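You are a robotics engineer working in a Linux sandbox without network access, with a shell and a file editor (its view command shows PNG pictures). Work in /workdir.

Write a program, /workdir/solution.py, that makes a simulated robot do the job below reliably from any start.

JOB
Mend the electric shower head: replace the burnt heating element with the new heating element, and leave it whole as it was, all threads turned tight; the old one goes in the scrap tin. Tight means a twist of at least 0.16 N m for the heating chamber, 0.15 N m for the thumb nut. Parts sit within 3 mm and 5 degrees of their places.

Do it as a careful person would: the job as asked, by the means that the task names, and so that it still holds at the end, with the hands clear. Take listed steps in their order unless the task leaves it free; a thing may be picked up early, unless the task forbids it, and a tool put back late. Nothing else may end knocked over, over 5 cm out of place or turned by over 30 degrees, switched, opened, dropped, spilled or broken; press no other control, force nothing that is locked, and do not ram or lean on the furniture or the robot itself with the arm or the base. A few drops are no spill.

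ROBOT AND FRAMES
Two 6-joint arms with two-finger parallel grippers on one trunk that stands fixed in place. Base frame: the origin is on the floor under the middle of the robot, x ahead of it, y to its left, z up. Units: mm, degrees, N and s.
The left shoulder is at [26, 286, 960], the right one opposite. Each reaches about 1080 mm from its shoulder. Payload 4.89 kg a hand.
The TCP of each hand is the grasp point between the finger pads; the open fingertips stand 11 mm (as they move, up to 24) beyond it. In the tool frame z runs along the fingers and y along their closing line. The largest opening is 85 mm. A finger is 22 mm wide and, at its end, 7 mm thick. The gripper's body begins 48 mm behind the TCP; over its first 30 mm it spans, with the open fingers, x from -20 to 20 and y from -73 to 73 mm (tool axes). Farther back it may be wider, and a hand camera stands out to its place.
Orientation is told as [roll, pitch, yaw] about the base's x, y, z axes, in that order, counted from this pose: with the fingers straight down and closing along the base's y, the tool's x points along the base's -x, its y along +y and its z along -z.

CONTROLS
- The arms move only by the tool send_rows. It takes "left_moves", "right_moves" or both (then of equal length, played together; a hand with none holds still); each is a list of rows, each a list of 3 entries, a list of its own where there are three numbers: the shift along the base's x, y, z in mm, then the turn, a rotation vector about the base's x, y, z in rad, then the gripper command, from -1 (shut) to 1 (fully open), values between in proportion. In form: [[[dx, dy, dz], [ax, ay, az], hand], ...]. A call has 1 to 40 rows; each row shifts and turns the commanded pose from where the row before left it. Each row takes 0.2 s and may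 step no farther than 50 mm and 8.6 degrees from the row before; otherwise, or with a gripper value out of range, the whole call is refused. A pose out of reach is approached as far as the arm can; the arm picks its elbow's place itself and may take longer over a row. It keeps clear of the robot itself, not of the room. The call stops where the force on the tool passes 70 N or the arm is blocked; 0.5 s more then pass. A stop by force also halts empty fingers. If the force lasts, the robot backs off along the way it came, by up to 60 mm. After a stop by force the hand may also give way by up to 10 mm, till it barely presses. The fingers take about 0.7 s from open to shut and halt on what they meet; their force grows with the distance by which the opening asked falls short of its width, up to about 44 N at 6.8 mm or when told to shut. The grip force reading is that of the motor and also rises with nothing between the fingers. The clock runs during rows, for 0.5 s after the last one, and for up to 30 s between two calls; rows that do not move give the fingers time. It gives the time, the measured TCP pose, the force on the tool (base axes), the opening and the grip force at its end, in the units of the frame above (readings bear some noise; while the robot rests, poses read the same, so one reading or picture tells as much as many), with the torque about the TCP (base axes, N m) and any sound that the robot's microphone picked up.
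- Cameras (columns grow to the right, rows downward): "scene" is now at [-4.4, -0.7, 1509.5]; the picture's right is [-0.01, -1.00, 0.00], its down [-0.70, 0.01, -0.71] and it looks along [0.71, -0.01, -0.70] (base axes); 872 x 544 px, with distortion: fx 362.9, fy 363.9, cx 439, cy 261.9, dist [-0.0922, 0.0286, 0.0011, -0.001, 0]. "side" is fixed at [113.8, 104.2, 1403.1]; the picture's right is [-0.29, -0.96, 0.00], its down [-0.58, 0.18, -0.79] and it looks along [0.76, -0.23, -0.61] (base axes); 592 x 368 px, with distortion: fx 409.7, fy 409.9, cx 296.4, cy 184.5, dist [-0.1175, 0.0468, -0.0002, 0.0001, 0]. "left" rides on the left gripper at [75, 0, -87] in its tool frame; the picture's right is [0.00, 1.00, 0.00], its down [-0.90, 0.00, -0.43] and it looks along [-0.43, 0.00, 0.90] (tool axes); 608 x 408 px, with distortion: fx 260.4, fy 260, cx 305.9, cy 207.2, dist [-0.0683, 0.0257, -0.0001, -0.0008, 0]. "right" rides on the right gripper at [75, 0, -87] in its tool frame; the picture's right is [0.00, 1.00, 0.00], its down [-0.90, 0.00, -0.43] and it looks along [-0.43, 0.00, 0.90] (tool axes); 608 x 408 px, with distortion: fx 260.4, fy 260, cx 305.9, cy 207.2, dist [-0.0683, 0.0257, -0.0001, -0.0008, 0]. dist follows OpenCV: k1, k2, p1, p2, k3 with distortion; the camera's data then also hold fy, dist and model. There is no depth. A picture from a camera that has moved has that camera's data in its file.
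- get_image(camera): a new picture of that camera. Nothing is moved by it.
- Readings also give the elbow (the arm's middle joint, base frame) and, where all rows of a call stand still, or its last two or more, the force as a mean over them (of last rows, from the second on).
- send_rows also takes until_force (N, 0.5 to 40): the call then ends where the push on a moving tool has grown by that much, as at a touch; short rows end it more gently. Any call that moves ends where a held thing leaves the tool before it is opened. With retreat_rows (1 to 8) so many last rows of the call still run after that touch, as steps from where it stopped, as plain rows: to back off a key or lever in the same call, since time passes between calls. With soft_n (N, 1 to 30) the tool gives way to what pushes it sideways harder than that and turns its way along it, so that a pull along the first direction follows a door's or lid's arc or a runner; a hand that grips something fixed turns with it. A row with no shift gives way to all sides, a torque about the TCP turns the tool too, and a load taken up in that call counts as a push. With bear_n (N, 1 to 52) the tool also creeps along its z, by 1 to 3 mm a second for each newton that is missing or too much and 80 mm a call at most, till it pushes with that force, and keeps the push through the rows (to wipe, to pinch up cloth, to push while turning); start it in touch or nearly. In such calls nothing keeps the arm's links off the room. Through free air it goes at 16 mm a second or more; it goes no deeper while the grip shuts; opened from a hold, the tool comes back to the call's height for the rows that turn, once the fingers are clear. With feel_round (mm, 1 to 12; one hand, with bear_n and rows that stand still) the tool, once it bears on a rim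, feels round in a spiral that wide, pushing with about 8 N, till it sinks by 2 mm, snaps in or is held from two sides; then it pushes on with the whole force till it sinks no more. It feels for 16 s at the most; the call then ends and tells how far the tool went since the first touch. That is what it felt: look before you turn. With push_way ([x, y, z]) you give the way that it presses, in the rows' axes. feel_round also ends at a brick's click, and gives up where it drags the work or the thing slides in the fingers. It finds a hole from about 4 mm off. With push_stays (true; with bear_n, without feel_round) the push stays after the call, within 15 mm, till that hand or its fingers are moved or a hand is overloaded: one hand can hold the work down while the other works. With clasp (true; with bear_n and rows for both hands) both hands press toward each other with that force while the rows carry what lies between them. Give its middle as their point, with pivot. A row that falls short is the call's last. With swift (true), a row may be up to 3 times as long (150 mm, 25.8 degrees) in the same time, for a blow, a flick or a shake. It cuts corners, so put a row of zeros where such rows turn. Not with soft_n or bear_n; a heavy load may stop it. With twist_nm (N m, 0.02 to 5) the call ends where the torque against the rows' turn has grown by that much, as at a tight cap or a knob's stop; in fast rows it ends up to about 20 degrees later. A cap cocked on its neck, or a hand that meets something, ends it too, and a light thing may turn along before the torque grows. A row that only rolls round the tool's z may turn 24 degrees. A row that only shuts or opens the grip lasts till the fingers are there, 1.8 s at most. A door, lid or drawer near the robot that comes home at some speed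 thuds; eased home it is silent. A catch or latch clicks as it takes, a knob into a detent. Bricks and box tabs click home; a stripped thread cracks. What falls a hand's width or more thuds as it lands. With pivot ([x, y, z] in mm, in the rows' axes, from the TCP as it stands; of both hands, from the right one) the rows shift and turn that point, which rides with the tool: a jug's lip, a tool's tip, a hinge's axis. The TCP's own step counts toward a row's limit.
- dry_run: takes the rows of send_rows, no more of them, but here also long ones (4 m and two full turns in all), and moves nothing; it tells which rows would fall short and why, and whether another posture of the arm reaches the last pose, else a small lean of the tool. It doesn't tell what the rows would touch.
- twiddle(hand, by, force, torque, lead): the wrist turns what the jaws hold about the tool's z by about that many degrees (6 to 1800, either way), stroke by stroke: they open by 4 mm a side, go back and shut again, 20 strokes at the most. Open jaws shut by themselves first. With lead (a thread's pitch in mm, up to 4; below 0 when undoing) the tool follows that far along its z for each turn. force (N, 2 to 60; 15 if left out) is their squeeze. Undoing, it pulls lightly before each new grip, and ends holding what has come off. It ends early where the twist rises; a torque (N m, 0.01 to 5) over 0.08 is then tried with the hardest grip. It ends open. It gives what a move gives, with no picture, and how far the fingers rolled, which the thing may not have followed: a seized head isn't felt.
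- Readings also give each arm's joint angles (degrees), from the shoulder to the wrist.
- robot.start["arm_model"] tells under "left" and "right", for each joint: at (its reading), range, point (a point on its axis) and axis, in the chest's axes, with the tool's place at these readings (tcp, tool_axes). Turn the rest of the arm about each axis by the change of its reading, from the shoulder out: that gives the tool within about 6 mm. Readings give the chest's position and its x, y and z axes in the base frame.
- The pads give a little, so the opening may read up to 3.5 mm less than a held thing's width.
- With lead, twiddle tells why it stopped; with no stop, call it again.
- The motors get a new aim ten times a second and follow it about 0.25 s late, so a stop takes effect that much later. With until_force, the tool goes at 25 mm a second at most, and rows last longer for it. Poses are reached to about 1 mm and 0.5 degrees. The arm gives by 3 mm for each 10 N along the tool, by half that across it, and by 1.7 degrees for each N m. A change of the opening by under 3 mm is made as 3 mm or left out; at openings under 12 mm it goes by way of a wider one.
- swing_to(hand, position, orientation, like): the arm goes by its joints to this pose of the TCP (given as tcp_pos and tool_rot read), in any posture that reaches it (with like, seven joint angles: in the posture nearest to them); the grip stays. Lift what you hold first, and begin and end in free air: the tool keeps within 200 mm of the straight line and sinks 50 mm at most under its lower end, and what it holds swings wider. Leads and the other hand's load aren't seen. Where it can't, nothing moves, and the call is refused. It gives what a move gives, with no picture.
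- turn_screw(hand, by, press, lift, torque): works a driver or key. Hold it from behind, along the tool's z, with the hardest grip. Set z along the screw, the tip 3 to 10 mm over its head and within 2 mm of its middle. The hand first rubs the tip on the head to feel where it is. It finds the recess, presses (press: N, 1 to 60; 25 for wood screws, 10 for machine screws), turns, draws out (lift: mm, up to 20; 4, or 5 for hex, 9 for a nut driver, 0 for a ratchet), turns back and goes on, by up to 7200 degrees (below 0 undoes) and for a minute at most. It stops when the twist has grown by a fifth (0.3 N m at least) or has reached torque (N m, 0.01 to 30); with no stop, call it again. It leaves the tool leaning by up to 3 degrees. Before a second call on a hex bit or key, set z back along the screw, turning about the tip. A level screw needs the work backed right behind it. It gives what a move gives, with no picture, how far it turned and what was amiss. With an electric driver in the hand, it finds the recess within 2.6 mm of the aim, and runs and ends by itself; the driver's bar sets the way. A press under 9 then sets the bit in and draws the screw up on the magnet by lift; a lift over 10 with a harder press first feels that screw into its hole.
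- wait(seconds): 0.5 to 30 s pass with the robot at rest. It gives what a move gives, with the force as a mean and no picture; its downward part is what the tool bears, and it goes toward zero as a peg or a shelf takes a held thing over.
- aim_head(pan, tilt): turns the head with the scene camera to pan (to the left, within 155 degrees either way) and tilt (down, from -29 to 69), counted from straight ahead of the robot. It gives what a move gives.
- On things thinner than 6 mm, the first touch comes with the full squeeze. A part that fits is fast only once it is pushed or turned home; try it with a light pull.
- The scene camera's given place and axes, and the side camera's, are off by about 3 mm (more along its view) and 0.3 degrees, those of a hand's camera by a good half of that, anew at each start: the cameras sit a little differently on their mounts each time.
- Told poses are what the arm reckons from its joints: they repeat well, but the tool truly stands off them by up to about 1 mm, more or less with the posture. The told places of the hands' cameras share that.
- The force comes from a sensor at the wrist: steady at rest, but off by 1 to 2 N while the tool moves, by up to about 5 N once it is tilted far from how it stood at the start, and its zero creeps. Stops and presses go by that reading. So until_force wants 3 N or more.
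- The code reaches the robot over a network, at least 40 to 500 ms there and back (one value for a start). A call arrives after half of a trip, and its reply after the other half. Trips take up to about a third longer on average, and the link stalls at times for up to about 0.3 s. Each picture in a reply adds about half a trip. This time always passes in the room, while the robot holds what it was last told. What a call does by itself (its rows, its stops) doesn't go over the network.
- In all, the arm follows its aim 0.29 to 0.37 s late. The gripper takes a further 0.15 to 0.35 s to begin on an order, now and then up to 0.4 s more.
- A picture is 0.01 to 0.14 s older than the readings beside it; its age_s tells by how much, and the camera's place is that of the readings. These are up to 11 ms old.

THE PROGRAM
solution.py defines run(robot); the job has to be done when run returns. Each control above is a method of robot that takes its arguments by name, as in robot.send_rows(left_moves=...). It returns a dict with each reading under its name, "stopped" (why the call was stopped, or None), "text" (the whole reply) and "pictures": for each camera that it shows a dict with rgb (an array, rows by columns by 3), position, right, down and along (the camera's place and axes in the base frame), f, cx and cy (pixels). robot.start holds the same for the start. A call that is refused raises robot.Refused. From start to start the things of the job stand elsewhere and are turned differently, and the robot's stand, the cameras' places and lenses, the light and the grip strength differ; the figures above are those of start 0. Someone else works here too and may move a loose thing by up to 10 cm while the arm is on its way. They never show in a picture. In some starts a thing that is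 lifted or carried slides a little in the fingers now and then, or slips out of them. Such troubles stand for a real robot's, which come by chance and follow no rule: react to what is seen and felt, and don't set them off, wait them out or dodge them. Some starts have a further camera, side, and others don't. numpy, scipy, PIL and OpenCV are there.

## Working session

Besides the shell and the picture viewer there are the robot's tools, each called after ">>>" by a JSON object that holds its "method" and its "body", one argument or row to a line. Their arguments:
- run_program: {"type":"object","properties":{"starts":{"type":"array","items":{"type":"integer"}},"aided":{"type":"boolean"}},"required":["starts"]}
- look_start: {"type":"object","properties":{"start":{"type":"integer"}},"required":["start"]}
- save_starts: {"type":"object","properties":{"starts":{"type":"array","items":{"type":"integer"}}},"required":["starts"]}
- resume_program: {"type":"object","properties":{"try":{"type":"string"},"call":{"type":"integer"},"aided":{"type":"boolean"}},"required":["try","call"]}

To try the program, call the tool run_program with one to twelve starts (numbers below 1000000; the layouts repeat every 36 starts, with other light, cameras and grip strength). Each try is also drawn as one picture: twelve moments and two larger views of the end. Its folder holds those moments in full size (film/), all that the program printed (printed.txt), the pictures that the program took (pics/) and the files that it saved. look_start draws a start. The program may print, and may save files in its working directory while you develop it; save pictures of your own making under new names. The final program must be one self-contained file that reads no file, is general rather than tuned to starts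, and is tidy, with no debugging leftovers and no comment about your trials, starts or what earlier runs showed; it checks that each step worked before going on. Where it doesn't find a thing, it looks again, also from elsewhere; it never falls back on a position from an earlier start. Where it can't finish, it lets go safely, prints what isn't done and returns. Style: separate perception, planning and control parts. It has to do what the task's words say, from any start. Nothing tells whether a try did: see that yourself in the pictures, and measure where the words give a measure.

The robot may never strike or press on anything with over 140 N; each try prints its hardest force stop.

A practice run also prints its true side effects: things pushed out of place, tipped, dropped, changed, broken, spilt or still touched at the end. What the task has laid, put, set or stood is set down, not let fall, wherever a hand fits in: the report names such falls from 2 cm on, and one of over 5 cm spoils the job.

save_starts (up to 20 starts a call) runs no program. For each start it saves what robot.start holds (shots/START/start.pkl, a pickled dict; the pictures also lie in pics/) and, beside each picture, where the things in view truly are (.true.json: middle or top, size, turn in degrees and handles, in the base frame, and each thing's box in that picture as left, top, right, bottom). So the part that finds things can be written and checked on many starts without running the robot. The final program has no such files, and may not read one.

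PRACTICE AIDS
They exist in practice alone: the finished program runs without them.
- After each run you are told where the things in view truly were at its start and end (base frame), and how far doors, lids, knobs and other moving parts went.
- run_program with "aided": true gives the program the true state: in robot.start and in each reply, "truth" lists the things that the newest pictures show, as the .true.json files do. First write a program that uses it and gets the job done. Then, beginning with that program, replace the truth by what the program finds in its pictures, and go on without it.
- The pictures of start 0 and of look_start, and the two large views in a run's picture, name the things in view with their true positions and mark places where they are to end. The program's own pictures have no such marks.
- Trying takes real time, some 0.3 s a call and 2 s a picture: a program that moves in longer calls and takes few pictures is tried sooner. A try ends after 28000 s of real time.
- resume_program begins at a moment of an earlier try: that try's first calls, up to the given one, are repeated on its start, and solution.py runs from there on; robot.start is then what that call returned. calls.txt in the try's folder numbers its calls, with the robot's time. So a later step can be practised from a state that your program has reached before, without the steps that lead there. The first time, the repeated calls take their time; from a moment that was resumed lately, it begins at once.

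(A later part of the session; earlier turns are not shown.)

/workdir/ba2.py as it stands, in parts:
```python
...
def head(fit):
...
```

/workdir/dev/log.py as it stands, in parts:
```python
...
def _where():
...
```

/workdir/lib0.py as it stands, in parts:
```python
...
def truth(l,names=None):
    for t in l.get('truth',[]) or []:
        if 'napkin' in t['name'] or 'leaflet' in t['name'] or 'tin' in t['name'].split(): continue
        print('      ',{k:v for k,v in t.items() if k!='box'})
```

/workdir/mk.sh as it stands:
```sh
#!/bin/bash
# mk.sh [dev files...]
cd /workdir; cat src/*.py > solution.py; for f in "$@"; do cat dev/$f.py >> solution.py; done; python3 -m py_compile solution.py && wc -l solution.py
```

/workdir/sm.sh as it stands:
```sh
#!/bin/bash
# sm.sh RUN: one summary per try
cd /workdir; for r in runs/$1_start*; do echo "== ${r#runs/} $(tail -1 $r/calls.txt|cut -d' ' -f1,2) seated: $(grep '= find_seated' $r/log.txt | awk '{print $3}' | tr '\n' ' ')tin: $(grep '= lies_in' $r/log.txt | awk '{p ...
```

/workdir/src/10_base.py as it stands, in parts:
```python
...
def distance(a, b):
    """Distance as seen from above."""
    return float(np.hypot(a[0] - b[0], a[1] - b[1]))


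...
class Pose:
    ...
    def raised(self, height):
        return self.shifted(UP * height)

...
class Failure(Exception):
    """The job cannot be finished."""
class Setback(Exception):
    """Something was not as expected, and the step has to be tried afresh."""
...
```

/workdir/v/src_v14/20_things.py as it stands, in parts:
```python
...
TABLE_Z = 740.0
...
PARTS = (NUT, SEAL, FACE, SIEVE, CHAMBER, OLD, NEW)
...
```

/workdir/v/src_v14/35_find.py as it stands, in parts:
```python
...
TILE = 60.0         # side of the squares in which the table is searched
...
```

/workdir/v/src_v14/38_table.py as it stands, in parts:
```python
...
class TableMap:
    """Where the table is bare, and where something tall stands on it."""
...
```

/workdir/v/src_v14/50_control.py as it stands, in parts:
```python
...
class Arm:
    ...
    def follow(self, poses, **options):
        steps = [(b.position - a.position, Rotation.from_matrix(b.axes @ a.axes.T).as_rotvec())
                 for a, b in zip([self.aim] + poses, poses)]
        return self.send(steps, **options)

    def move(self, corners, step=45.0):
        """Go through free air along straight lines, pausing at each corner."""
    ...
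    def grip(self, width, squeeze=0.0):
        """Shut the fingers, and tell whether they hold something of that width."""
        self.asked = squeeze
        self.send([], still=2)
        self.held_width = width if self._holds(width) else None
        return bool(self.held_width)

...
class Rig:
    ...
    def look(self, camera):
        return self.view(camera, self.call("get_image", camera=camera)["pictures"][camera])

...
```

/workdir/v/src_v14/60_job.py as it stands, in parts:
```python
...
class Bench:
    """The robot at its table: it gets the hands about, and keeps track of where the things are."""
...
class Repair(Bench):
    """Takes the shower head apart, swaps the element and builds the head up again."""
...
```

>>> {"method": "run_program", "body": {
  "starts": [4,19,316,317,421,442,444,461,464,467,520,522]
}}

```text
start 4: the program ran to its end; ended at 774 s after 383 calls; force stops 0; side effects: none; picture: runs/043_start4/film.png
truly, at the start (base frame, mm): shower body middle [799.0, -221.0, 765.0], turned -8.0 degrees; spray face middle [815.0, -224.0, 814.0], turned -8.0 degrees; seal ring middle [815.0, -224.0, 842.0], turned -8.0 degrees; new heating element middle [635.0, 5.0, 775.0], turned -59.0 degrees; thumb nut middle [815.0, -224.0, 853.0], turned -8.0 degrees; scrap tin top [1047.0, -321.0, 744.0], turned -44.0 degrees; spares block middle [635.0, 5.0, 750.0], turned -59.0 degrees; woven napkin middle [605.0, 354.0, 768.0], its own corners [[661.0, 369.0, 765.0], [562.0, 347.0, 740.0], [618.0, 271.0, 740.0], [703.0, 385.0, 740.0]], 23% lying open
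truly, at the end (base frame, mm): shower body middle [799.0, -223.0, 765.0], turned -9.0 degrees; spray face middle [815.0, -225.0, 814.0], turned -23.0 degrees; seal ring middle [815.0, -225.0, 842.0], turned -35.0 degrees; new heating element middle [816.0, -225.0, 780.0], turned -10.0 degrees; heating chamber middle [816.0, -225.0, 804.0], turned -11.0 degrees; thumb nut middle [816.0, -225.0, 853.0], turned 109.0 degrees; burnt heating element middle [1033.0, -315.0, 757.0], turned -49.0 degrees; scrap tin top [1046.0, -321.0, 744.0], turned -44.0 degrees; scrap tin middle [1046.0, -321.0, 756.0], turned -44.0 degrees; woven napkin middle [605.0, 354.0, 768.0], its own corners [[661.0, 369.0, 765.0], [562.0, 347.0, 740.0], [618.0, 271.0, 740.0], [703.0, 385.0, 740.0]], 23% lying open; leaflet middle [1017.0, 43.0, 873.0], turned -41.0 degrees; spares block middle [636.0, 5.0, 750.0], turned -59.0 degrees

start 19: the program ran to its end; ended at 875 s after 378 calls; force stops 0; side effects: none; picture: runs/043_start19/film.png
truly, at the start (base frame, mm): shower body middle [827.0, -54.0, 765.0], turned -6.0 degrees; spray face middle [844.0, -56.0, 814.0], turned -6.0 degrees; seal ring middle [844.0, -56.0, 842.0], turned -6.0 degrees; new heating element middle [616.0, 112.0, 775.0], turned -44.0 degrees; thumb nut middle [844.0, -56.0, 853.0], turned -6.0 degrees; scrap tin top [1010.0, -217.0, 744.0], turned -58.0 degrees; woven napkin middle [570.0, 460.0, 768.0], its own corners [[625.0, 475.0, 765.0], [527.0, 453.0, 740.0], [583.0, 377.0, 740.0], [668.0, 491.0, 740.0]], 23% lying open; spares block middle [616.0, 112.0, 750.0], turned -44.0 degrees; leaflet middle [984.0, 142.0, 873.0], turned -41.0 degrees
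truly, at the end (base frame, mm): shower body middle [828.0, -52.0, 765.0], turned -6.0 degrees; spray face middle [844.0, -54.0, 814.0], turned -15.0 degrees; seal ring middle [845.0, -53.0, 842.0], turned -36.0 degrees; new heating element middle [845.0, -54.0, 780.0], turned -6.0 degrees; heating chamber middle [845.0, -54.0, 804.0], turned -48.0 degrees; thumb nut middle [845.0, -54.0, 853.0], turned 126.0 degrees; burnt heating element middle [999.0, -218.0, 757.0], turned -66.0 degrees; scrap tin top [1010.0, -217.0, 744.0], turned -58.0 degrees; leaflet middle [984.0, 142.0, 873.0], turned -41.0 degrees; scrap tin middle [1010.0, -217.0, 756.0], turned -58.0 degrees; woven napkin middle [570.0, 460.0, 768.0], its own corners [[625.0, 475.0, 765.0], [527.0, 453.0, 740.0], [583.0, 377.0, 740.0], [668.0, 491.0, 740.0]], 23% lying open; spares block middle [616.0, 112.0, 750.0], turned -44.0 degrees

start 316: the program ran to its end; ended at 838 s after 410 calls; force stops 0; side effects: none; picture: runs/043_start316/film.png
truly, at the start (base frame, mm): shower body middle [809.0, -125.0, 765.0], turned 13.0 degrees; spray face middle [825.0, -121.0, 814.0], turned 13.0 degrees; seal ring middle [825.0, -121.0, 842.0], turned 13.0 degrees; new heating element middle [613.0, 120.0, 775.0], turned -49.0 degrees; thumb nut middle [825.0, -121.0, 853.0], turned 13.0 degrees; scrap tin top [985.0, -223.0, 744.0], turned -64.0 degrees; spares block middle [613.0, 120.0, 750.0], turned -49.0 degrees; woven napkin middle [570.0, 460.0, 768.0], its own corners [[625.0, 475.0, 765.0], [527.0, 453.0, 740.0], [583.0, 377.0, 740.0], [668.0, 491.0, 740.0]], 23% lying open
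truly, at the end (base frame, mm): shower body middle [809.0, -126.0, 765.0], turned 13.0 degrees; spray face middle [825.0, -123.0, 814.0], turned -166.0 degrees; seal ring middle [825.0, -123.0, 842.0], turned -7.0 degrees; new heating element middle [825.0, -123.0, 780.0], turned -167.0 degrees; heating chamber middle [825.0, -123.0, 804.0], turned -138.0 degrees; thumb nut middle [825.0, -123.0, 853.0], turned -41.0 degrees; burnt heating element middle [969.0, -199.0, 757.0], turned -69.0 degrees; scrap tin top [984.0, -224.0, 744.0], turned -64.0 degrees; scrap tin middle [984.0, -224.0, 756.0], turned -64.0 degrees; woven napkin middle [570.0, 460.0, 768.0], its own corners [[625.0, 475.0, 765.0], [527.0, 453.0, 740.0], [583.0, 377.0, 740.0], [668.0, 491.0, 740.0]], 23% lying open; leaflet middle [998.0, 146.0, 873.0], turned -59.0 degrees; spares block middle [613.0, 120.0, 750.0], turned -49.0 degrees
[289] Setback: the spray face was not where it had been.

start 317: the program ran to its end; ended at 793 s after 386 calls; force stops 0; side effects: none; picture: runs/043_start317/film.png
truly, at the start (base frame, mm): shower body middle [755.0, -11.0, 765.0], turned -23.0 degrees; spray face middle [770.0, -17.0, 814.0], turned -23.0 degrees; seal ring middle [770.0, -17.0, 842.0], turned -23.0 degrees; new heating element middle [614.0, 132.0, 775.0], turned -41.0 degrees; thumb nut middle [770.0, -17.0, 853.0], turned -23.0 degrees; scrap tin top [991.0, -247.0, 744.0], turned -32.0 degrees; spares block middle [614.0, 132.0, 750.0], turned -41.0 degrees; woven napkin middle [570.0, 460.0, 768.0], its own corners [[625.0, 475.0, 765.0], [527.0, 453.0, 740.0], [583.0, 377.0, 740.0], [668.0, 491.0, 740.0]], 23% lying open
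truly, at the end (base frame, mm): shower body middle [756.0, -9.0, 765.0], turned -23.0 degrees; spray face middle [771.0, -15.0, 814.0], turned -26.0 degrees; seal ring middle [771.0, -15.0, 842.0], turned -24.0 degrees; new heating element middle [771.0, -16.0, 780.0], turned -24.0 degrees; heating chamber middle [771.0, -16.0, 804.0], turned -99.0 degrees; thumb nut middle [771.0, -16.0, 853.0], turned 116.0 degrees; burnt heating element middle [959.0, -230.0, 757.0], turned -35.0 degrees; scrap tin top [991.0, -247.0, 744.0], turned -32.0 degrees; leaflet middle [969.0, 142.0, 873.0], turned -48.0 degrees; spares block middle [614.0, 132.0, 750.0], turned -41.0 degrees; woven napkin middle [570.0, 460.0, 768.0], its own corners [[625.0, 475.0, 765.0], [527.0, 453.0, 740.0], [583.0, 377.0, 740.0], [668.0, 491.0, 740.0]], 23% lying open; scrap tin middle [991.0, -247.0, 756.0], turned -32.0 degrees

start 421: the program ran to its end; ended at 829 s after 373 calls; force stops 0; side effects: none; picture: runs/043_start421/film.png
truly, at the start (base frame, mm): shower body middle [831.0, -59.0, 765.0], turned -24.0 degrees; spray face middle [846.0, -65.0, 814.0], turned -24.0 degrees; seal ring middle [846.0, -65.0, 842.0], turned -24.0 degrees; new heating element middle [609.0, 121.0, 775.0], turned -64.0 degrees; thumb nut middle [846.0, -65.0, 853.0], turned -24.0 degrees; scrap tin top [1013.0, -226.0, 744.0], turned -81.0 degrees; spares block middle [609.0, 121.0, 750.0], turned -64.0 degrees; woven napkin middle [570.0, 460.0, 768.0], its own corners [[625.0, 475.0, 765.0], [527.0, 453.0, 740.0], [583.0, 377.0, 740.0], [668.0, 491.0, 740.0]], 23% lying open; leaflet middle [990.0, 124.0, 873.0], turned -32.0 degrees
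truly, at the end (base frame, mm): shower body middle [830.0, -60.0, 765.0], turned -24.0 degrees; spray face middle [844.0, -67.0, 814.0], turned -26.0 degrees; seal ring middle [845.0, -67.0, 842.0], turned -35.0 degrees; new heating element middle [845.0, -67.0, 780.0], turned -22.0 degrees; heating chamber middle [845.0, -67.0, 804.0], turned -72.0 degrees; thumb nut middle [845.0, -67.0, 853.0], turned 112.0 degrees; burnt heating element middle [998.0, -207.0, 757.0], turned -81.0 degrees; scrap tin top [1013.0, -226.0, 744.0], turned -81.0 degrees; leaflet middle [990.0, 124.0, 873.0], turned -32.0 degrees; scrap tin middle [1013.0, -226.0, 756.0], turned -81.0 degrees; woven napkin middle [570.0, 460.0, 768.0], its own corners [[625.0, 475.0, 765.0], [527.0, 453.0, 740.0], [583.0, 377.0, 740.0], [668.0, 491.0, 740.0]], 23% lying open; spares block middle [609.0, 121.0, 750.0], turned -64.0 degrees

start 442: the program ran to its end; ended at 832 s after 374 calls; force stops 0; side effects: none; picture: runs/043_start442/film.png
truly, at the start (base frame, mm): shower body middle [744.0, -82.0, 765.0], turned -1.0 degrees; spray face middle [760.0, -82.0, 814.0], turned -1.0 degrees; seal ring middle [760.0, -82.0, 842.0], turned -1.0 degrees; new heating element middle [655.0, 77.0, 775.0], turned -29.0 degrees; thumb nut middle [760.0, -82.0, 853.0], turned -1.0 degrees; scrap tin top [1023.0, -250.0, 744.0], turned -31.0 degrees; spares block middle [655.0, 77.0, 750.0], turned -29.0 degrees; woven napkin middle [605.0, 425.0, 768.0], its own corners [[661.0, 440.0, 765.0], [562.0, 417.0, 740.0], [618.0, 342.0, 740.0], [703.0, 456.0, 740.0]], 23% lying open; scrap tin middle [1023.0, -250.0, 756.0], turned -31.0 degrees
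truly, at the end (base frame, mm): shower body middle [744.0, -85.0, 765.0], turned -2.0 degrees; spray face middle [760.0, -85.0, 814.0], turned -6.0 degrees; seal ring middle [760.0, -85.0, 842.0], turned -10.0 degrees; new heating element middle [760.0, -85.0, 780.0], turned 1.0 degrees; heating chamber middle [760.0, -85.0, 804.0], turned 9.0 degrees; thumb nut middle [760.0, -85.0, 853.0], turned 113.0 degrees; burnt heating element middle [981.0, -235.0, 756.0], turned -32.0 degrees; scrap tin top [1023.0, -251.0, 744.0], turned -31.0 degrees; spares block middle [655.0, 77.0, 750.0], turned -29.0 degrees; woven napkin middle [605.0, 425.0, 768.0], its own corners [[661.0, 440.0, 765.0], [562.0, 417.0, 740.0], [618.0, 342.0, 740.0], [703.0, 456.0, 740.0]], 23% lying open; leaflet middle [1032.0, 107.0, 873.0], turned -42.0 degrees; scrap tin middle [1023.0, -251.0, 756.0], turned -31.0 degrees

start 444: the program ran to its end; ended at 899 s after 390 calls; force stops 0; side effects: none; picture: runs/043_start444/film.png
truly, at the start (base frame, mm): shower body middle [832.0, -116.0, 765.0], turned -82.0 degrees; spray face middle [834.0, -132.0, 814.0], turned -82.0 degrees; seal ring middle [834.0, -132.0, 842.0], turned -82.0 degrees; new heating element middle [627.0, 113.0, 775.0], turned -50.0 degrees; thumb nut middle [834.0, -132.0, 853.0], turned -82.0 degrees; scrap tin top [999.0, -231.0, 744.0], turned -67.0 degrees; spares block middle [627.0, 113.0, 750.0], turned -50.0 degrees
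truly, at the end (base frame, mm): shower body middle [833.0, -116.0, 765.0], turned -82.0 degrees; spray face middle [835.0, -132.0, 814.0], turned -89.0 degrees; seal ring middle [835.0, -133.0, 842.0], turned -95.0 degrees; new heating element middle [835.0, -132.0, 780.0], turned -80.0 degrees; heating chamber middle [835.0, -132.0, 804.0], turned 34.0 degrees; thumb nut middle [835.0, -132.0, 853.0], turned -38.0 degrees; burnt heating element middle [985.0, -236.0, 756.0], turned 105.0 degrees; scrap tin top [999.0, -231.0, 744.0], turned -67.0 degrees; scrap tin middle [999.0, -231.0, 756.0], turned -67.0 degrees; leaflet middle [1004.0, 130.0, 873.0], turned -53.0 degrees; woven napkin middle [570.0, 460.0, 768.0], its own corners [[625.0, 475.0, 765.0], [527.0, 453.0, 740.0], [583.0, 377.0, 740.0], [668.0, 491.0, 740.0]], 23% lying open; spares block middle [627.0, 113.0, 750.0], turned -50.0 degrees

start 461: the program ran to its end; ended at 767 s after 387 calls; force stops 0; side effects: none; picture: runs/043_start461/film.png
truly, at the start (base frame, mm): shower body middle [755.0, -11.0, 765.0], turned -23.0 degrees; spray face middle [770.0, -17.0, 814.0], turned -23.0 degrees; seal ring middle [770.0, -17.0, 842.0], turned -23.0 degrees; new heating element middle [614.0, 132.0, 775.0], turned -41.0 degrees; thumb nut middle [770.0, -17.0, 853.0], turned -23.0 degrees; scrap tin top [991.0, -247.0, 744.0], turned -32.0 degrees; spares block middle [614.0, 132.0, 750.0], turned -41.0 degrees; woven napkin middle [570.0, 460.0, 768.0], its own corners [[625.0, 475.0, 765.0], [527.0, 453.0, 740.0], [583.0, 377.0, 740.0], [668.0, 491.0, 740.0]], 23% lying open; leaflet middle [969.0, 142.0, 873.0], turned -48.0 degrees
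truly, at the end (base frame, mm): shower body middle [754.0, -12.0, 765.0], turned -24.0 degrees; spray face middle [769.0, -18.0, 814.0], turned -32.0 degrees; seal ring middle [769.0, -18.0, 842.0], turned -47.0 degrees; new heating element middle [770.0, -19.0, 780.0], turned -22.0 degrees; heating chamber middle [770.0, -19.0, 804.0], turned -102.0 degrees; thumb nut middle [770.0, -19.0, 853.0], turned 129.0 degrees; burnt heating element middle [957.0, -225.0, 756.0], turned -40.0 degrees; scrap tin top [991.0, -247.0, 744.0], turned -32.0 degrees; leaflet middle [969.0, 142.0, 873.0], turned -48.0 degrees; spares block middle [614.0, 132.0, 750.0], turned -41.0 degrees; woven napkin middle [570.0, 460.0, 768.0], its own corners [[625.0, 475.0, 765.0], [527.0, 453.0, 740.0], [583.0, 377.0, 740.0], [668.0, 491.0, 740.0]], 23% lying open; scrap tin middle [991.0, -247.0, 756.0], turned -32.0 degrees
[316] Setback: the thumb nut was not where it had been.

start 464: the program ran to its end; ended at 816 s after 391 calls; force stops 0; side effects: none; picture: runs/043_start464/film.png
truly, at the start (base frame, mm): shower body middle [702.0, -72.0, 765.0], turned 21.0 degrees; spray face middle [718.0, -66.0, 814.0], turned 21.0 degrees; seal ring middle [718.0, -66.0, 842.0], turned 21.0 degrees; new heating element middle [610.0, 106.0, 775.0], turned -60.0 degrees; thumb nut middle [718.0, -66.0, 853.0], turned 21.0 degrees; scrap tin top [1007.0, -222.0, 744.0], turned -72.0 degrees; spares block middle [610.0, 106.0, 750.0], turned -60.0 degrees; woven napkin middle [570.0, 460.0, 768.0], its own corners [[625.0, 475.0, 765.0], [527.0, 453.0, 740.0], [583.0, 377.0, 740.0], [668.0, 491.0, 740.0]], 23% lying open; leaflet middle [970.0, 134.0, 873.0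], turned -57.0 degrees
truly, at the end (base frame, mm): shower body middle [703.0, -71.0, 765.0], turned 21.0 degrees; spray face middle [718.0, -65.0, 814.0], turned 6.0 degrees; seal ring middle [718.0, -65.0, 842.0], turned 3.0 degrees; new heating element middle [718.0, -65.0, 780.0], turned -160.0 degrees; heating chamber middle [718.0, -65.0, 804.0], turned -92.0 degrees; thumb nut middle [718.0, -65.0, 853.0], turned 167.0 degrees; burnt heating element middle [990.0, -215.0, 757.0], turned -74.0 degrees; scrap tin top [1007.0, -223.0, 744.0], turned -72.0 degrees; spares block middle [610.0, 107.0, 750.0], turned -60.0 degrees; woven napkin middle [570.0, 460.0, 768.0], its own corners [[625.0, 475.0, 765.0], [527.0, 453.0, 740.0], [583.0, 377.0, 740.0], [668.0, 491.0, 740.0]], 23% lying open; leaflet middle [970.0, 134.0, 873.0], turned -57.0 degrees; scrap tin middle [1007.0, -223.0, 756.0], turned -72.0 degrees

start 467: the program ran to its end; ended at 762 s after 382 calls; force stops 0; side effects: none; picture: runs/043_start467/film.png
truly, at the start (base frame, mm): shower body middle [767.0, -216.0, 765.0], turned -102.0 degrees; spray face middle [764.0, -232.0, 814.0], turned -102.0 degrees; seal ring middle [764.0, -232.0, 842.0], turned -102.0 degrees; new heating element middle [647.0, 29.0, 775.0], turned -19.0 degrees; thumb nut middle [764.0, -232.0, 853.0], turned -102.0 degrees; scrap tin top [1024.0, -343.0, 744.0], turned -48.0 degrees; spares block middle [647.0, 29.0, 750.0], turned -19.0 degrees; woven napkin middle [605.0, 354.0, 768.0], its own corners [[661.0, 369.0, 765.0], [562.0, 347.0, 740.0], [618.0, 271.0, 740.0], [703.0, 385.0, 740.0]], 23% lying open
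truly, at the end (base frame, mm): shower body middle [766.0, -215.0, 765.0], turned -102.0 degrees; spray face middle [763.0, -230.0, 814.0], turned -109.0 degrees; seal ring middle [762.0, -230.0, 842.0], turned -136.0 degrees; new heating element middle [763.0, -231.0, 780.0], turned -101.0 degrees; heating chamber middle [763.0, -231.0, 804.0], turned -149.0 degrees; thumb nut middle [763.0, -231.0, 853.0], turned 34.0 degrees; burnt heating element middle [990.0, -316.0, 756.0], turned 130.0 degrees; scrap tin top [1024.0, -344.0, 744.0], turned -48.0 degrees; woven napkin middle [605.0, 354.0, 768.0], its own corners [[661.0, 369.0, 765.0], [562.0, 347.0, 740.0], [618.0, 271.0, 740.0], [703.0, 385.0, 740.0]], 23% lying open; scrap tin middle [1024.0, -344.0, 756.0], turned -48.0 degrees; spares block middle [647.0, 29.0, 750.0], turned -20.0 degrees; leaflet middle [1015.0, 40.0, 873.0], turned -54.0 degrees

start 520: the program ran to its end; ended at 795 s after 402 calls; force stops 0; side effects: none; picture: runs/043_start520/film.png
truly, at the start (base frame, mm): shower body middle [605.0, -501.0, 765.0], turned -86.0 degrees; spray face middle [606.0, -518.0, 814.0], turned -86.0 degrees; seal ring middle [606.0, -518.0, 842.0], turned -86.0 degrees; new heating element middle [547.0, -252.0, 775.0], turned -85.0 degrees; thumb nut middle [606.0, -518.0, 853.0], turned -86.0 degrees; scrap tin top [601.0, -761.0, 744.0], turned -83.0 degrees; scrap tin middle [601.0, -761.0, 756.0], turned -83.0 degrees; spares block middle [547.0, -252.0, 750.0], turned -85.0 degrees; woven napkin middle [778.0, 23.0, 768.0], its own corners [[828.0, -6.0, 765.0], [743.0, 48.0, 740.0], [729.0, -45.0, 740.0], [869.0, -24.0, 740.0]], 23% lying open; leaflet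 middle [841.0, -490.0, 873.0], turned -75.0 degrees
truly, at the end (base frame, mm): shower body middle [604.0, -501.0, 765.0], turned -86.0 degrees; spray face middle [605.0, -517.0, 814.0], turned -94.0 degrees; seal ring middle [605.0, -517.0, 842.0], turned -98.0 degrees; new heating element middle [605.0, -517.0, 780.0], turned -86.0 degrees; heating chamber middle [605.0, -517.0, 804.0], turned -43.0 degrees; thumb nut middle [605.0, -517.0, 853.0], turned 147.0 degrees; burnt heating element middle [587.0, -718.0, 756.0], turned -83.0 degrees; scrap tin top [601.0, -761.0, 744.0], turned -83.0 degrees; leaflet middle [841.0, -490.0, 873.0], turned -75.0 degrees; scrap tin middle [601.0, -761.0, 756.0], turned -83.0 degrees; spares block middle [547.0, -252.0, 750.0], turned -85.0 degrees

start 522: the program ran to its end; ended at 858 s after 390 calls; force stops 0; side effects: none; picture: runs/043_start522/film.png
truly, at the start (base frame, mm): shower body middle [786.0, -200.0, 765.0], turned -121.0 degrees; spray face middle [778.0, -214.0, 814.0], turned -121.0 degrees; seal ring middle [778.0, -214.0, 842.0], turned -121.0 degrees; new heating element middle [658.0, 26.0, 775.0], turned -64.0 degrees; thumb nut middle [778.0, -214.0, 853.0], turned -121.0 degrees; scrap tin top [1035.0, -362.0, 744.0], turned -34.0 degrees; spares block middle [658.0, 26.0, 750.0], turned -64.0 degrees; woven napkin middle [605.0, 354.0, 768.0], its own corners [[661.0, 369.0, 765.0], [562.0, 347.0, 740.0], [618.0, 271.0, 740.0], [703.0, 385.0, 740.0]], 23% lying open
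truly, at the end (base frame, mm): shower body middle [788.0, -202.0, 765.0], turned -123.0 degrees; spray face middle [779.0, -216.0, 814.0], turned -135.0 degrees; seal ring middle [779.0, -216.0, 842.0], turned -98.0 degrees; new heating element middle [779.0, -215.0, 780.0], turned -122.0 degrees; heating chamber middle [779.0, -215.0, 804.0], turned -133.0 degrees; thumb nut middle [779.0, -215.0, 853.0], turned 101.0 degrees; burnt heating element middle [1004.0, -358.0, 756.0], turned -24.0 degrees; scrap tin top [1035.0, -362.0, 744.0], turned -34.0 degrees; spares block middle [658.0, 26.0, 750.0], turned -64.0 degrees; woven napkin middle [605.0, 354.0, 768.0], its own corners [[661.0, 369.0, 765.0], [562.0, 347.0, 740.0], [618.0, 271.0, 740.0], [703.0, 385.0, 740.0]], 23% lying open; scrap tin middle [1035.0, -362.0, 756.0], turned -34.0 degrees; leaflet middle [1018.0, 50.0, 873.0], turned -52.0 degrees
[291] Setback: what the right hand held has slipped out.
```

```bash
cd /workdir; ./sm.sh 043 | cut -c1-200; cat dev/fake.py; for r in 029 030 031 032 033; do for f in runs/${r}_start*/printed.txt; do echo "$f: $(cat $f | cut -c1-70 | tr '\n' '|' | cut -c1-260)"; done; done | grep -i "fake" | cut -c6-230 | head -40
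```

```text
== 043_start19 378 874.7 seated: 1.3 -0.1 0.6 0.0 0.7 0.7 tin: T None:  wind 0 pecks 7 nut T0.38 n11; chamber T0.32 n5;  pop,snap, 0say 0stop
== 043_start316 410 837.8 seated: 0.4 -0.3 0.2 0.3 0.8 0.8 tin: T None: near, wind 3 pecks 7 nut T0.27 n28; chamber T0.30 n4;  pop,snap, 1say 0stop
== 043_start317 386 793.2 seated: 1.2 -0.4 1.4 0.4 1.0 -1.0 tin: T None:  wind 3 pecks 8 nut T0.30 n14; chamber T0.26 n5;  pop,snap, 0say 0stop
== 043_start4 383 774.3 seated: 0.8 -0.5 0.1 -0.0 -0.2 None -1.6 tin: T None: seat, wind 0 pecks 9 nut T0.28 n13; chamber T0.27 n4;  pop,snap, 0say 0stop
== 043_start421 373 828.5 seated: 1.1 -0.4 1.2 0.1 -0.1 0.8 tin: T None:  wind 2 pecks 6 nut T0.28 n12; chamber T0.27 n5;  pop,snap, 0say 0stop
== 043_start442 374 832.1 seated: 1.5 -0.1 0.4 0.2 -0.2 0.9 tin: T None:  wind 2 pecks 6 nut T0.31 n12; chamber T0.28 n5;  pop,snap, 0say 0stop
== 043_start444 390 899.0 seated: 1.2 -0.7 0.7 0.2 1.2 -1.2 tin: T None: near, wind 3 pecks 6 nut T0.33 n13; chamber T0.30 n6;  pop,snap, 0say 0stop
== 043_start461 387 766.8 seated: 0.7 -0.1 0.5 0.5 1.3 -0.0 tin: T None: near, wind 3 pecks 6 nut T0.32 n12; chamber T0.29 n5;  pop,snap, 1say 0stop
== 043_start464 391 816.1 seated: 0.2 -0.7 1.0 0.1 0.4 0.5 tin: T None:  wind 0 pecks 8 nut T0.27 n23; chamber T0.28 n5;  pop,snap, 0say 0stop
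== 043_start467 382 762.3 seated: 0.0 0.2 1.8 0.1 0.4 -1.7 tin: T None:  wind 3 pecks 8 nut T0.28 n12; chamber T0.30 n4;  pop,snap, 0say 0stop
== 043_start520 402 795.0 seated: 0.9 -0.0 1.1 0.2 1.1 0.3 tin: T None:  wind 0 pecks 9 nut T0.37 n26; chamber T0.31 n5;  pop,snap, 0say 0stop
== 043_start522 390 857.6 seated: 0.7 -0.1 1.3 -0.3 0.3 -2.4 tin: T None:  wind 0 pecks 7 nut T0.28 n13; chamber T0.25 n4;  pop,snap,thudSTOPstoppedinrow, 1say 1stop

# ---------------- dev: troubles made on purpose ----------------
import os
_start=int(os.getcwd().rsplit('start',1)[-1]) if 'start' in os.getcwd() else 0
_FAKE=eval(open('/workdir/dev/fake_plan.txt').read()).get(_start,())
log('FAKE',_start,_FAKE)
_release=Bench.release_head; _done=set()
def _push(self):
    if 'head' in _FAKE and 'head' not in _done and self.left.held_width and OLD in self.layout.in_tin:
        _done.add('head'); d=_FAKE['head']; way=heading(self.planner.outward(self.layout.head.xy)+d[1])*d[0]
        self.left.follow(self.left.model.glide(self.left.aim,self.left.aim.shifted(at(way,0)),5.0))
    _release(self)
Bench.release_head=_push
_lay=Repair.lay_aside
def _lay2(self,part):
    _lay(self,part); key='far '+part.name
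    if key in _FAKE and key not in _done:
        _done.add(key); L=self.layout; spot=L.laid[part]; g=Grasp.planned(part,25.0); self.release_head()
        posts=L.obstacles(but=(part,)); sh=self.right.model.shoulder
        c=[xy for xy in grid(spot.xy,260,260,8).reshape(-1,2) if _FAKE[key]<distance(xy,sh)<_FAKE[key]+25 and (np.linalg.norm(posts[:,:2]-xy,axis=1)-posts[:,2]).min()>part.radius+25 and L.table.room_at(xy)[0]>part.radius+20]
        self.right.open(part.width+24)
        for xy in sorted(c,key=lambda xy:distance(xy,spot.xy))[:200:5]:
            y0,g0=self.planner.best_yaw(lambda yaw:[g.over(spot.xy,h,yaw) for h in(0,50,136)],part.width+24,but=(part,))
            y1,g1=self.planner.best_yaw(lambda yaw:[g.over(xy,h,yaw) for h in(0,50,136)],part.width+24,but=(part,))
            if min(g0,g1)>8: break
        else: return log('no far place')
        self.go(g.over(spot.xy,95,y0)); self.close_on(g,spot.pose); L.take(part); self.rise(16+part.hang,6.0)
        self.go(self.grasp.over(xy,20,y1)); self.right.feel(self.grasp.over(xy,-9,y1),3.5,2.5); self.let_go(part.height+10); L.laid[part]=spot
        log('FAKE moved',part.name,spot.xy,xy)
Repair.lay_aside=_lay2
if 'short' in _FAKE:
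    _in=Planner.in_reach
    Planner.in_reach=lambda self,xy,h:_in(self,xy+_FAKE['short']*heading(self.outward(xy)),h)
_go=Bench.go
def _go2(self,goal):
    w=_where(); key=self.grasp and 'slip '+self.grasp.part.name
    if key in _FAKE and key not in _done and _FAKE[key][0] in w and distance(goal.position,self.right.aim.position)>40:
        _done.add(key); right=self.right; poses=[]; here=right.aim
        for c in self.planner.route(right,goal,self.grasp): poses+=right.model.glide(here,c,32.0); here=c
        far=[distance(p.position,right.aim.position)/distance(goal.position,right.aim.position) for p in poses]
        k=next(i for i,f in enumerate(far) if f>=_FAKE[key][1])
        if k: right.follow(poses[:k])
        right.held_width=None; right.asked=self.grasp.part.width+10; right.follow(poses[k:k+3]); right.grip(0)
        right.held_width=None
        raise Setback('FAKE slip')
    _go(self,goal)
Bench.go=_go2
def _toppling(name):
    f=getattr(Repair,name)
    def g(self,part):
        key='topple '+part.name
        if key in _FAKE and key not in _done and _FAKE[key][0]==name:
            _done.add(key); right=self.right; self.release_head(); real=self.grasp
            self.grasp=Grasp.planned(FACE); spot=Spot(*self.planner.resting_place(self.grasp)); self.grasp=real; self.planner.tried_places.pop()
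            tilt=45 if part is CHAMBER else 25
            for way in _FAKE[key][1]+np.array([0,30,-30,60,-60,90,-90,120,-120,180]):
                way=way+self.planner.outward(spot.xy); rot=turn(UP,way)@turn(LEFTWARD,tilt)
                foot=at(spot.xy-25*heading(way),TABLE_Z+(20 if part is CHAMBER else 6))
                ok=[p for p in (real.around(Pose(foot,rot),way+f) for f in (0,180)) if self.planner.gaps(right,[p,p.advanced(-70)],part.width+30).min()>5 and self.planner.route(right,p,real)]
                if ok: break
            self.go(ok[0]); right.open(85); self.grasp=None; right.move([right.aim.advanced(-70)])
            raise Setback('FAKE topple')
        f(self,part)
    setattr(Repair,name,g)
for _name in ('lay_aside','put_on','scrap','plug_in'): _toppling(_name)
def _dropping(name):
    f=getattr(Repair,name)
    def g(self,part):
        key='drop '+part.name
        if key in _FAKE and key not in _done and _FAKE[key][0]==name:
            _done.add(key); right=self.right; _,off,way=_FAKE[key]
            if name!='lay_aside': self.over_head(part)
            p=self.grasp.over(self.layout.head.xy+off*heading(way),self.layout.head_top+16,right.aim.yaw); right.move([p])
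            right.held_width=None; right.asked=part.width+10; right.follow([p.raised(5),p.raised(10),p.raised(15)]); right.grip(0); right.held_width=None
            raise Setback('FAKE drop')
        f(self,part)
    setattr(Repair,name,g)
for _name in ('lay_aside','put_on','scrap','plug_in'): _dropping(_name)
_lower=Repair.lower_into_place
def _lower2(self,*a):
    key='askew '+self.grasp.part.name
    if key in _FAKE and key not in _done:
        _done.add(key); self.grasp.foot=self.grasp.foot+_FAKE[key]
    _lower(self,*a)
Repair.lower_into_place=_lower2
_lay3=Repair.lay_aside
def _lay4(self,part):
    lays=self.grasp.lays; _lay3(self,part); key='flip '+part.name
    if key in _FAKE and key not in _done:
        _done.add(key); self.layout.laid[part].tilt=180
    elif lays and _FAKE.get(key)=='lose' and 'lose'+key not in _done:
        _done.add('lose'+key); self.layout.take(part); raise Setback('FAKE lost')
Repair.lay_aside=_lay4
029_start441/printed.txt: [82] Setback: FAKE drop.|[162] Stopped: the thumb nut is nowhere to be seen. Not done: take off|
029_start442/printed.txt: [82] Setback: FAKE drop.|[105] Setback: the thumb nut may have leant on the spray face's hub.|[292] Setback: the sieve disc was not where it had been.|[337] Setback: FAKE drop.|[365] Setback: the sea
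029_start449/printed.txt: [85] Setback: FAKE drop.|[113] Setback: FAKE drop.|[142] Setback: the seal ring may have leant on the spray face's hub.|
029_start463/printed.txt: [208] Setback: the shower head's pipe was not where it had been.|[328] Setback: FAKE lost.|
029_start464/printed.txt: [316] Setback: FAKE lost.|[340] Setback: what the right hand held has slipped out.|[567] Setback: the thumb nut did not go into its place.|
029_start465/printed.txt: [305] Setback: FAKE lost.|[362] Setback: FAKE lost.|[601] Setback: the thumb nut did not go into its place.|
029_start467/printed.txt: [273] Setback: the sieve disc was not where it had been.|[301] Setback: what the right hand held has slipped out.|[340] Setback: FAKE lost.|[402] Setback: FAKE lost.|[417] Setback: what the right han
029_start468/printed.txt: [314] Setback: FAKE lost.|[371] Setback: FAKE lost.|
030_start466/printed.txt: [327] Setback: FAKE lost.|[376] Setback: the thumb nut is upside down.|
033_start441/printed.txt: [80] Setback: FAKE drop.|[134] Setback: the thumb nut did not meet the table.|[137] Setback: the right hand was stopped on its way.|[187] Stopped: the shower head is nowhere to be seen. Not done: tak
033_start444/printed.txt: [96] Setback: what the right hand held has slipped out.|[125] Setback: FAKE drop.|[150] Setback: FAKE drop.|[340] Setback: the seal ring was not where it had been.|
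033_start470/printed.txt: [91] Setback: FAKE drop.|[125] Stopped: the thumb nut is nowhere to be seen. Not done: take off|
033_start471/printed.txt: [296] Setback: FAKE drop.|[317] Setback: the seal ring was too close to the head for the fingers|[380] Setback: FAKE drop.|
033_start472/printed.txt: [124] Setback: FAKE drop.|[165] Stopped: the sieve disc is nowhere to be seen. Not done: take of|
033_start473/printed.txt: [108] Setback: FAKE drop.|[156] Stopped: the spray face is nowhere to be seen. Not done: take of|
033_start474/printed.txt: [163] Setback: FAKE drop.|[195] Setback: the fingers met something over the heating chamber.|[196] Setback: the right hand was stopped on its way.|[197] Setback: the right hand was stopped on its way
033_start475/printed.txt: [239] Setback: FAKE drop.|[259] Setback: the left hand missed the heating chamber.|[261] Setback: the left hand was stopped on its way.|[359] Setback: FAKE drop.|[394] Stopped: the spray face is nowh
033_start476/printed.txt: [179] Setback: FAKE drop.|[235] Stopped: the burnt heating element is nowhere to be seen. Not do|
033_start478/printed.txt: [179] Setback: FAKE drop.|[243] Setback: FAKE drop.|[257] Setback: the right hand has no free way.|[258] Setback: the right hand has no free way.|[258] Setback: the right hand has no free way.|[258] 
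033_start479/printed.txt: [119] Setback: FAKE drop.|[177] Setback: FAKE drop.|[190] Setback: the fingers met something over the heating chamber.|[195] Setback: the fingers met something over the heating chamber.|[199] Setback
```

```bash
cd /workdir && cat > dev/lift.py <<'E'

# ---------------- dev: let parts slip while they are lifted off the head ----------------
import os
_start=int(os.getcwd().rsplit('start',1)[-1]); _k=_start%12
_share=(0.3,0.65,0.97)[_k%3]; _todo=list(PARTS[(0,1,3,4)[_k//3]:6])
_rise=Bench.rise
def _rise2(self,height,step=15.0):
    if self.grasp and _where().endswith('take_off') and self.grasp.part in _todo:
        part=self.grasp.part; _todo.remove(part); right=self.right
        p=right.aim.raised(_share*(TABLE_Z+height-right.aim.position[2])); right.move([p],12.0)
        right.held_width=None; right.asked=part.width+6; right.follow([p.raised(3),p.raised(6),p.raised(9)]); right.follow([p.raised(30)]); right.grip(0); right.held_width=None
        t=self.rig.look('right').truth.get(part.name); c=t and np.array(t['centre'])
        raise Setback('FAKE %s %.2f %s'%(part.name,_share,t and 'r %.0f z %.0f tilt %s'%(distance(c,self.layout.head.xy),c[2]-TABLE_Z,t.get('tilt'))))
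    _rise(self,height,step)
Bench.rise=_rise2
def _end(self,part): raise Failure('test done')
Repair.plug_in=_end
Repair.withdraw=lambda self:None
_tiles=TableMap.tiles
TableMap.tiles=lambda self,side=TILE:_tiles(self,side) if side==TILE else np.zeros((0,2))
E
./mk.sh log lift
```

```text
2295 solution.py
```

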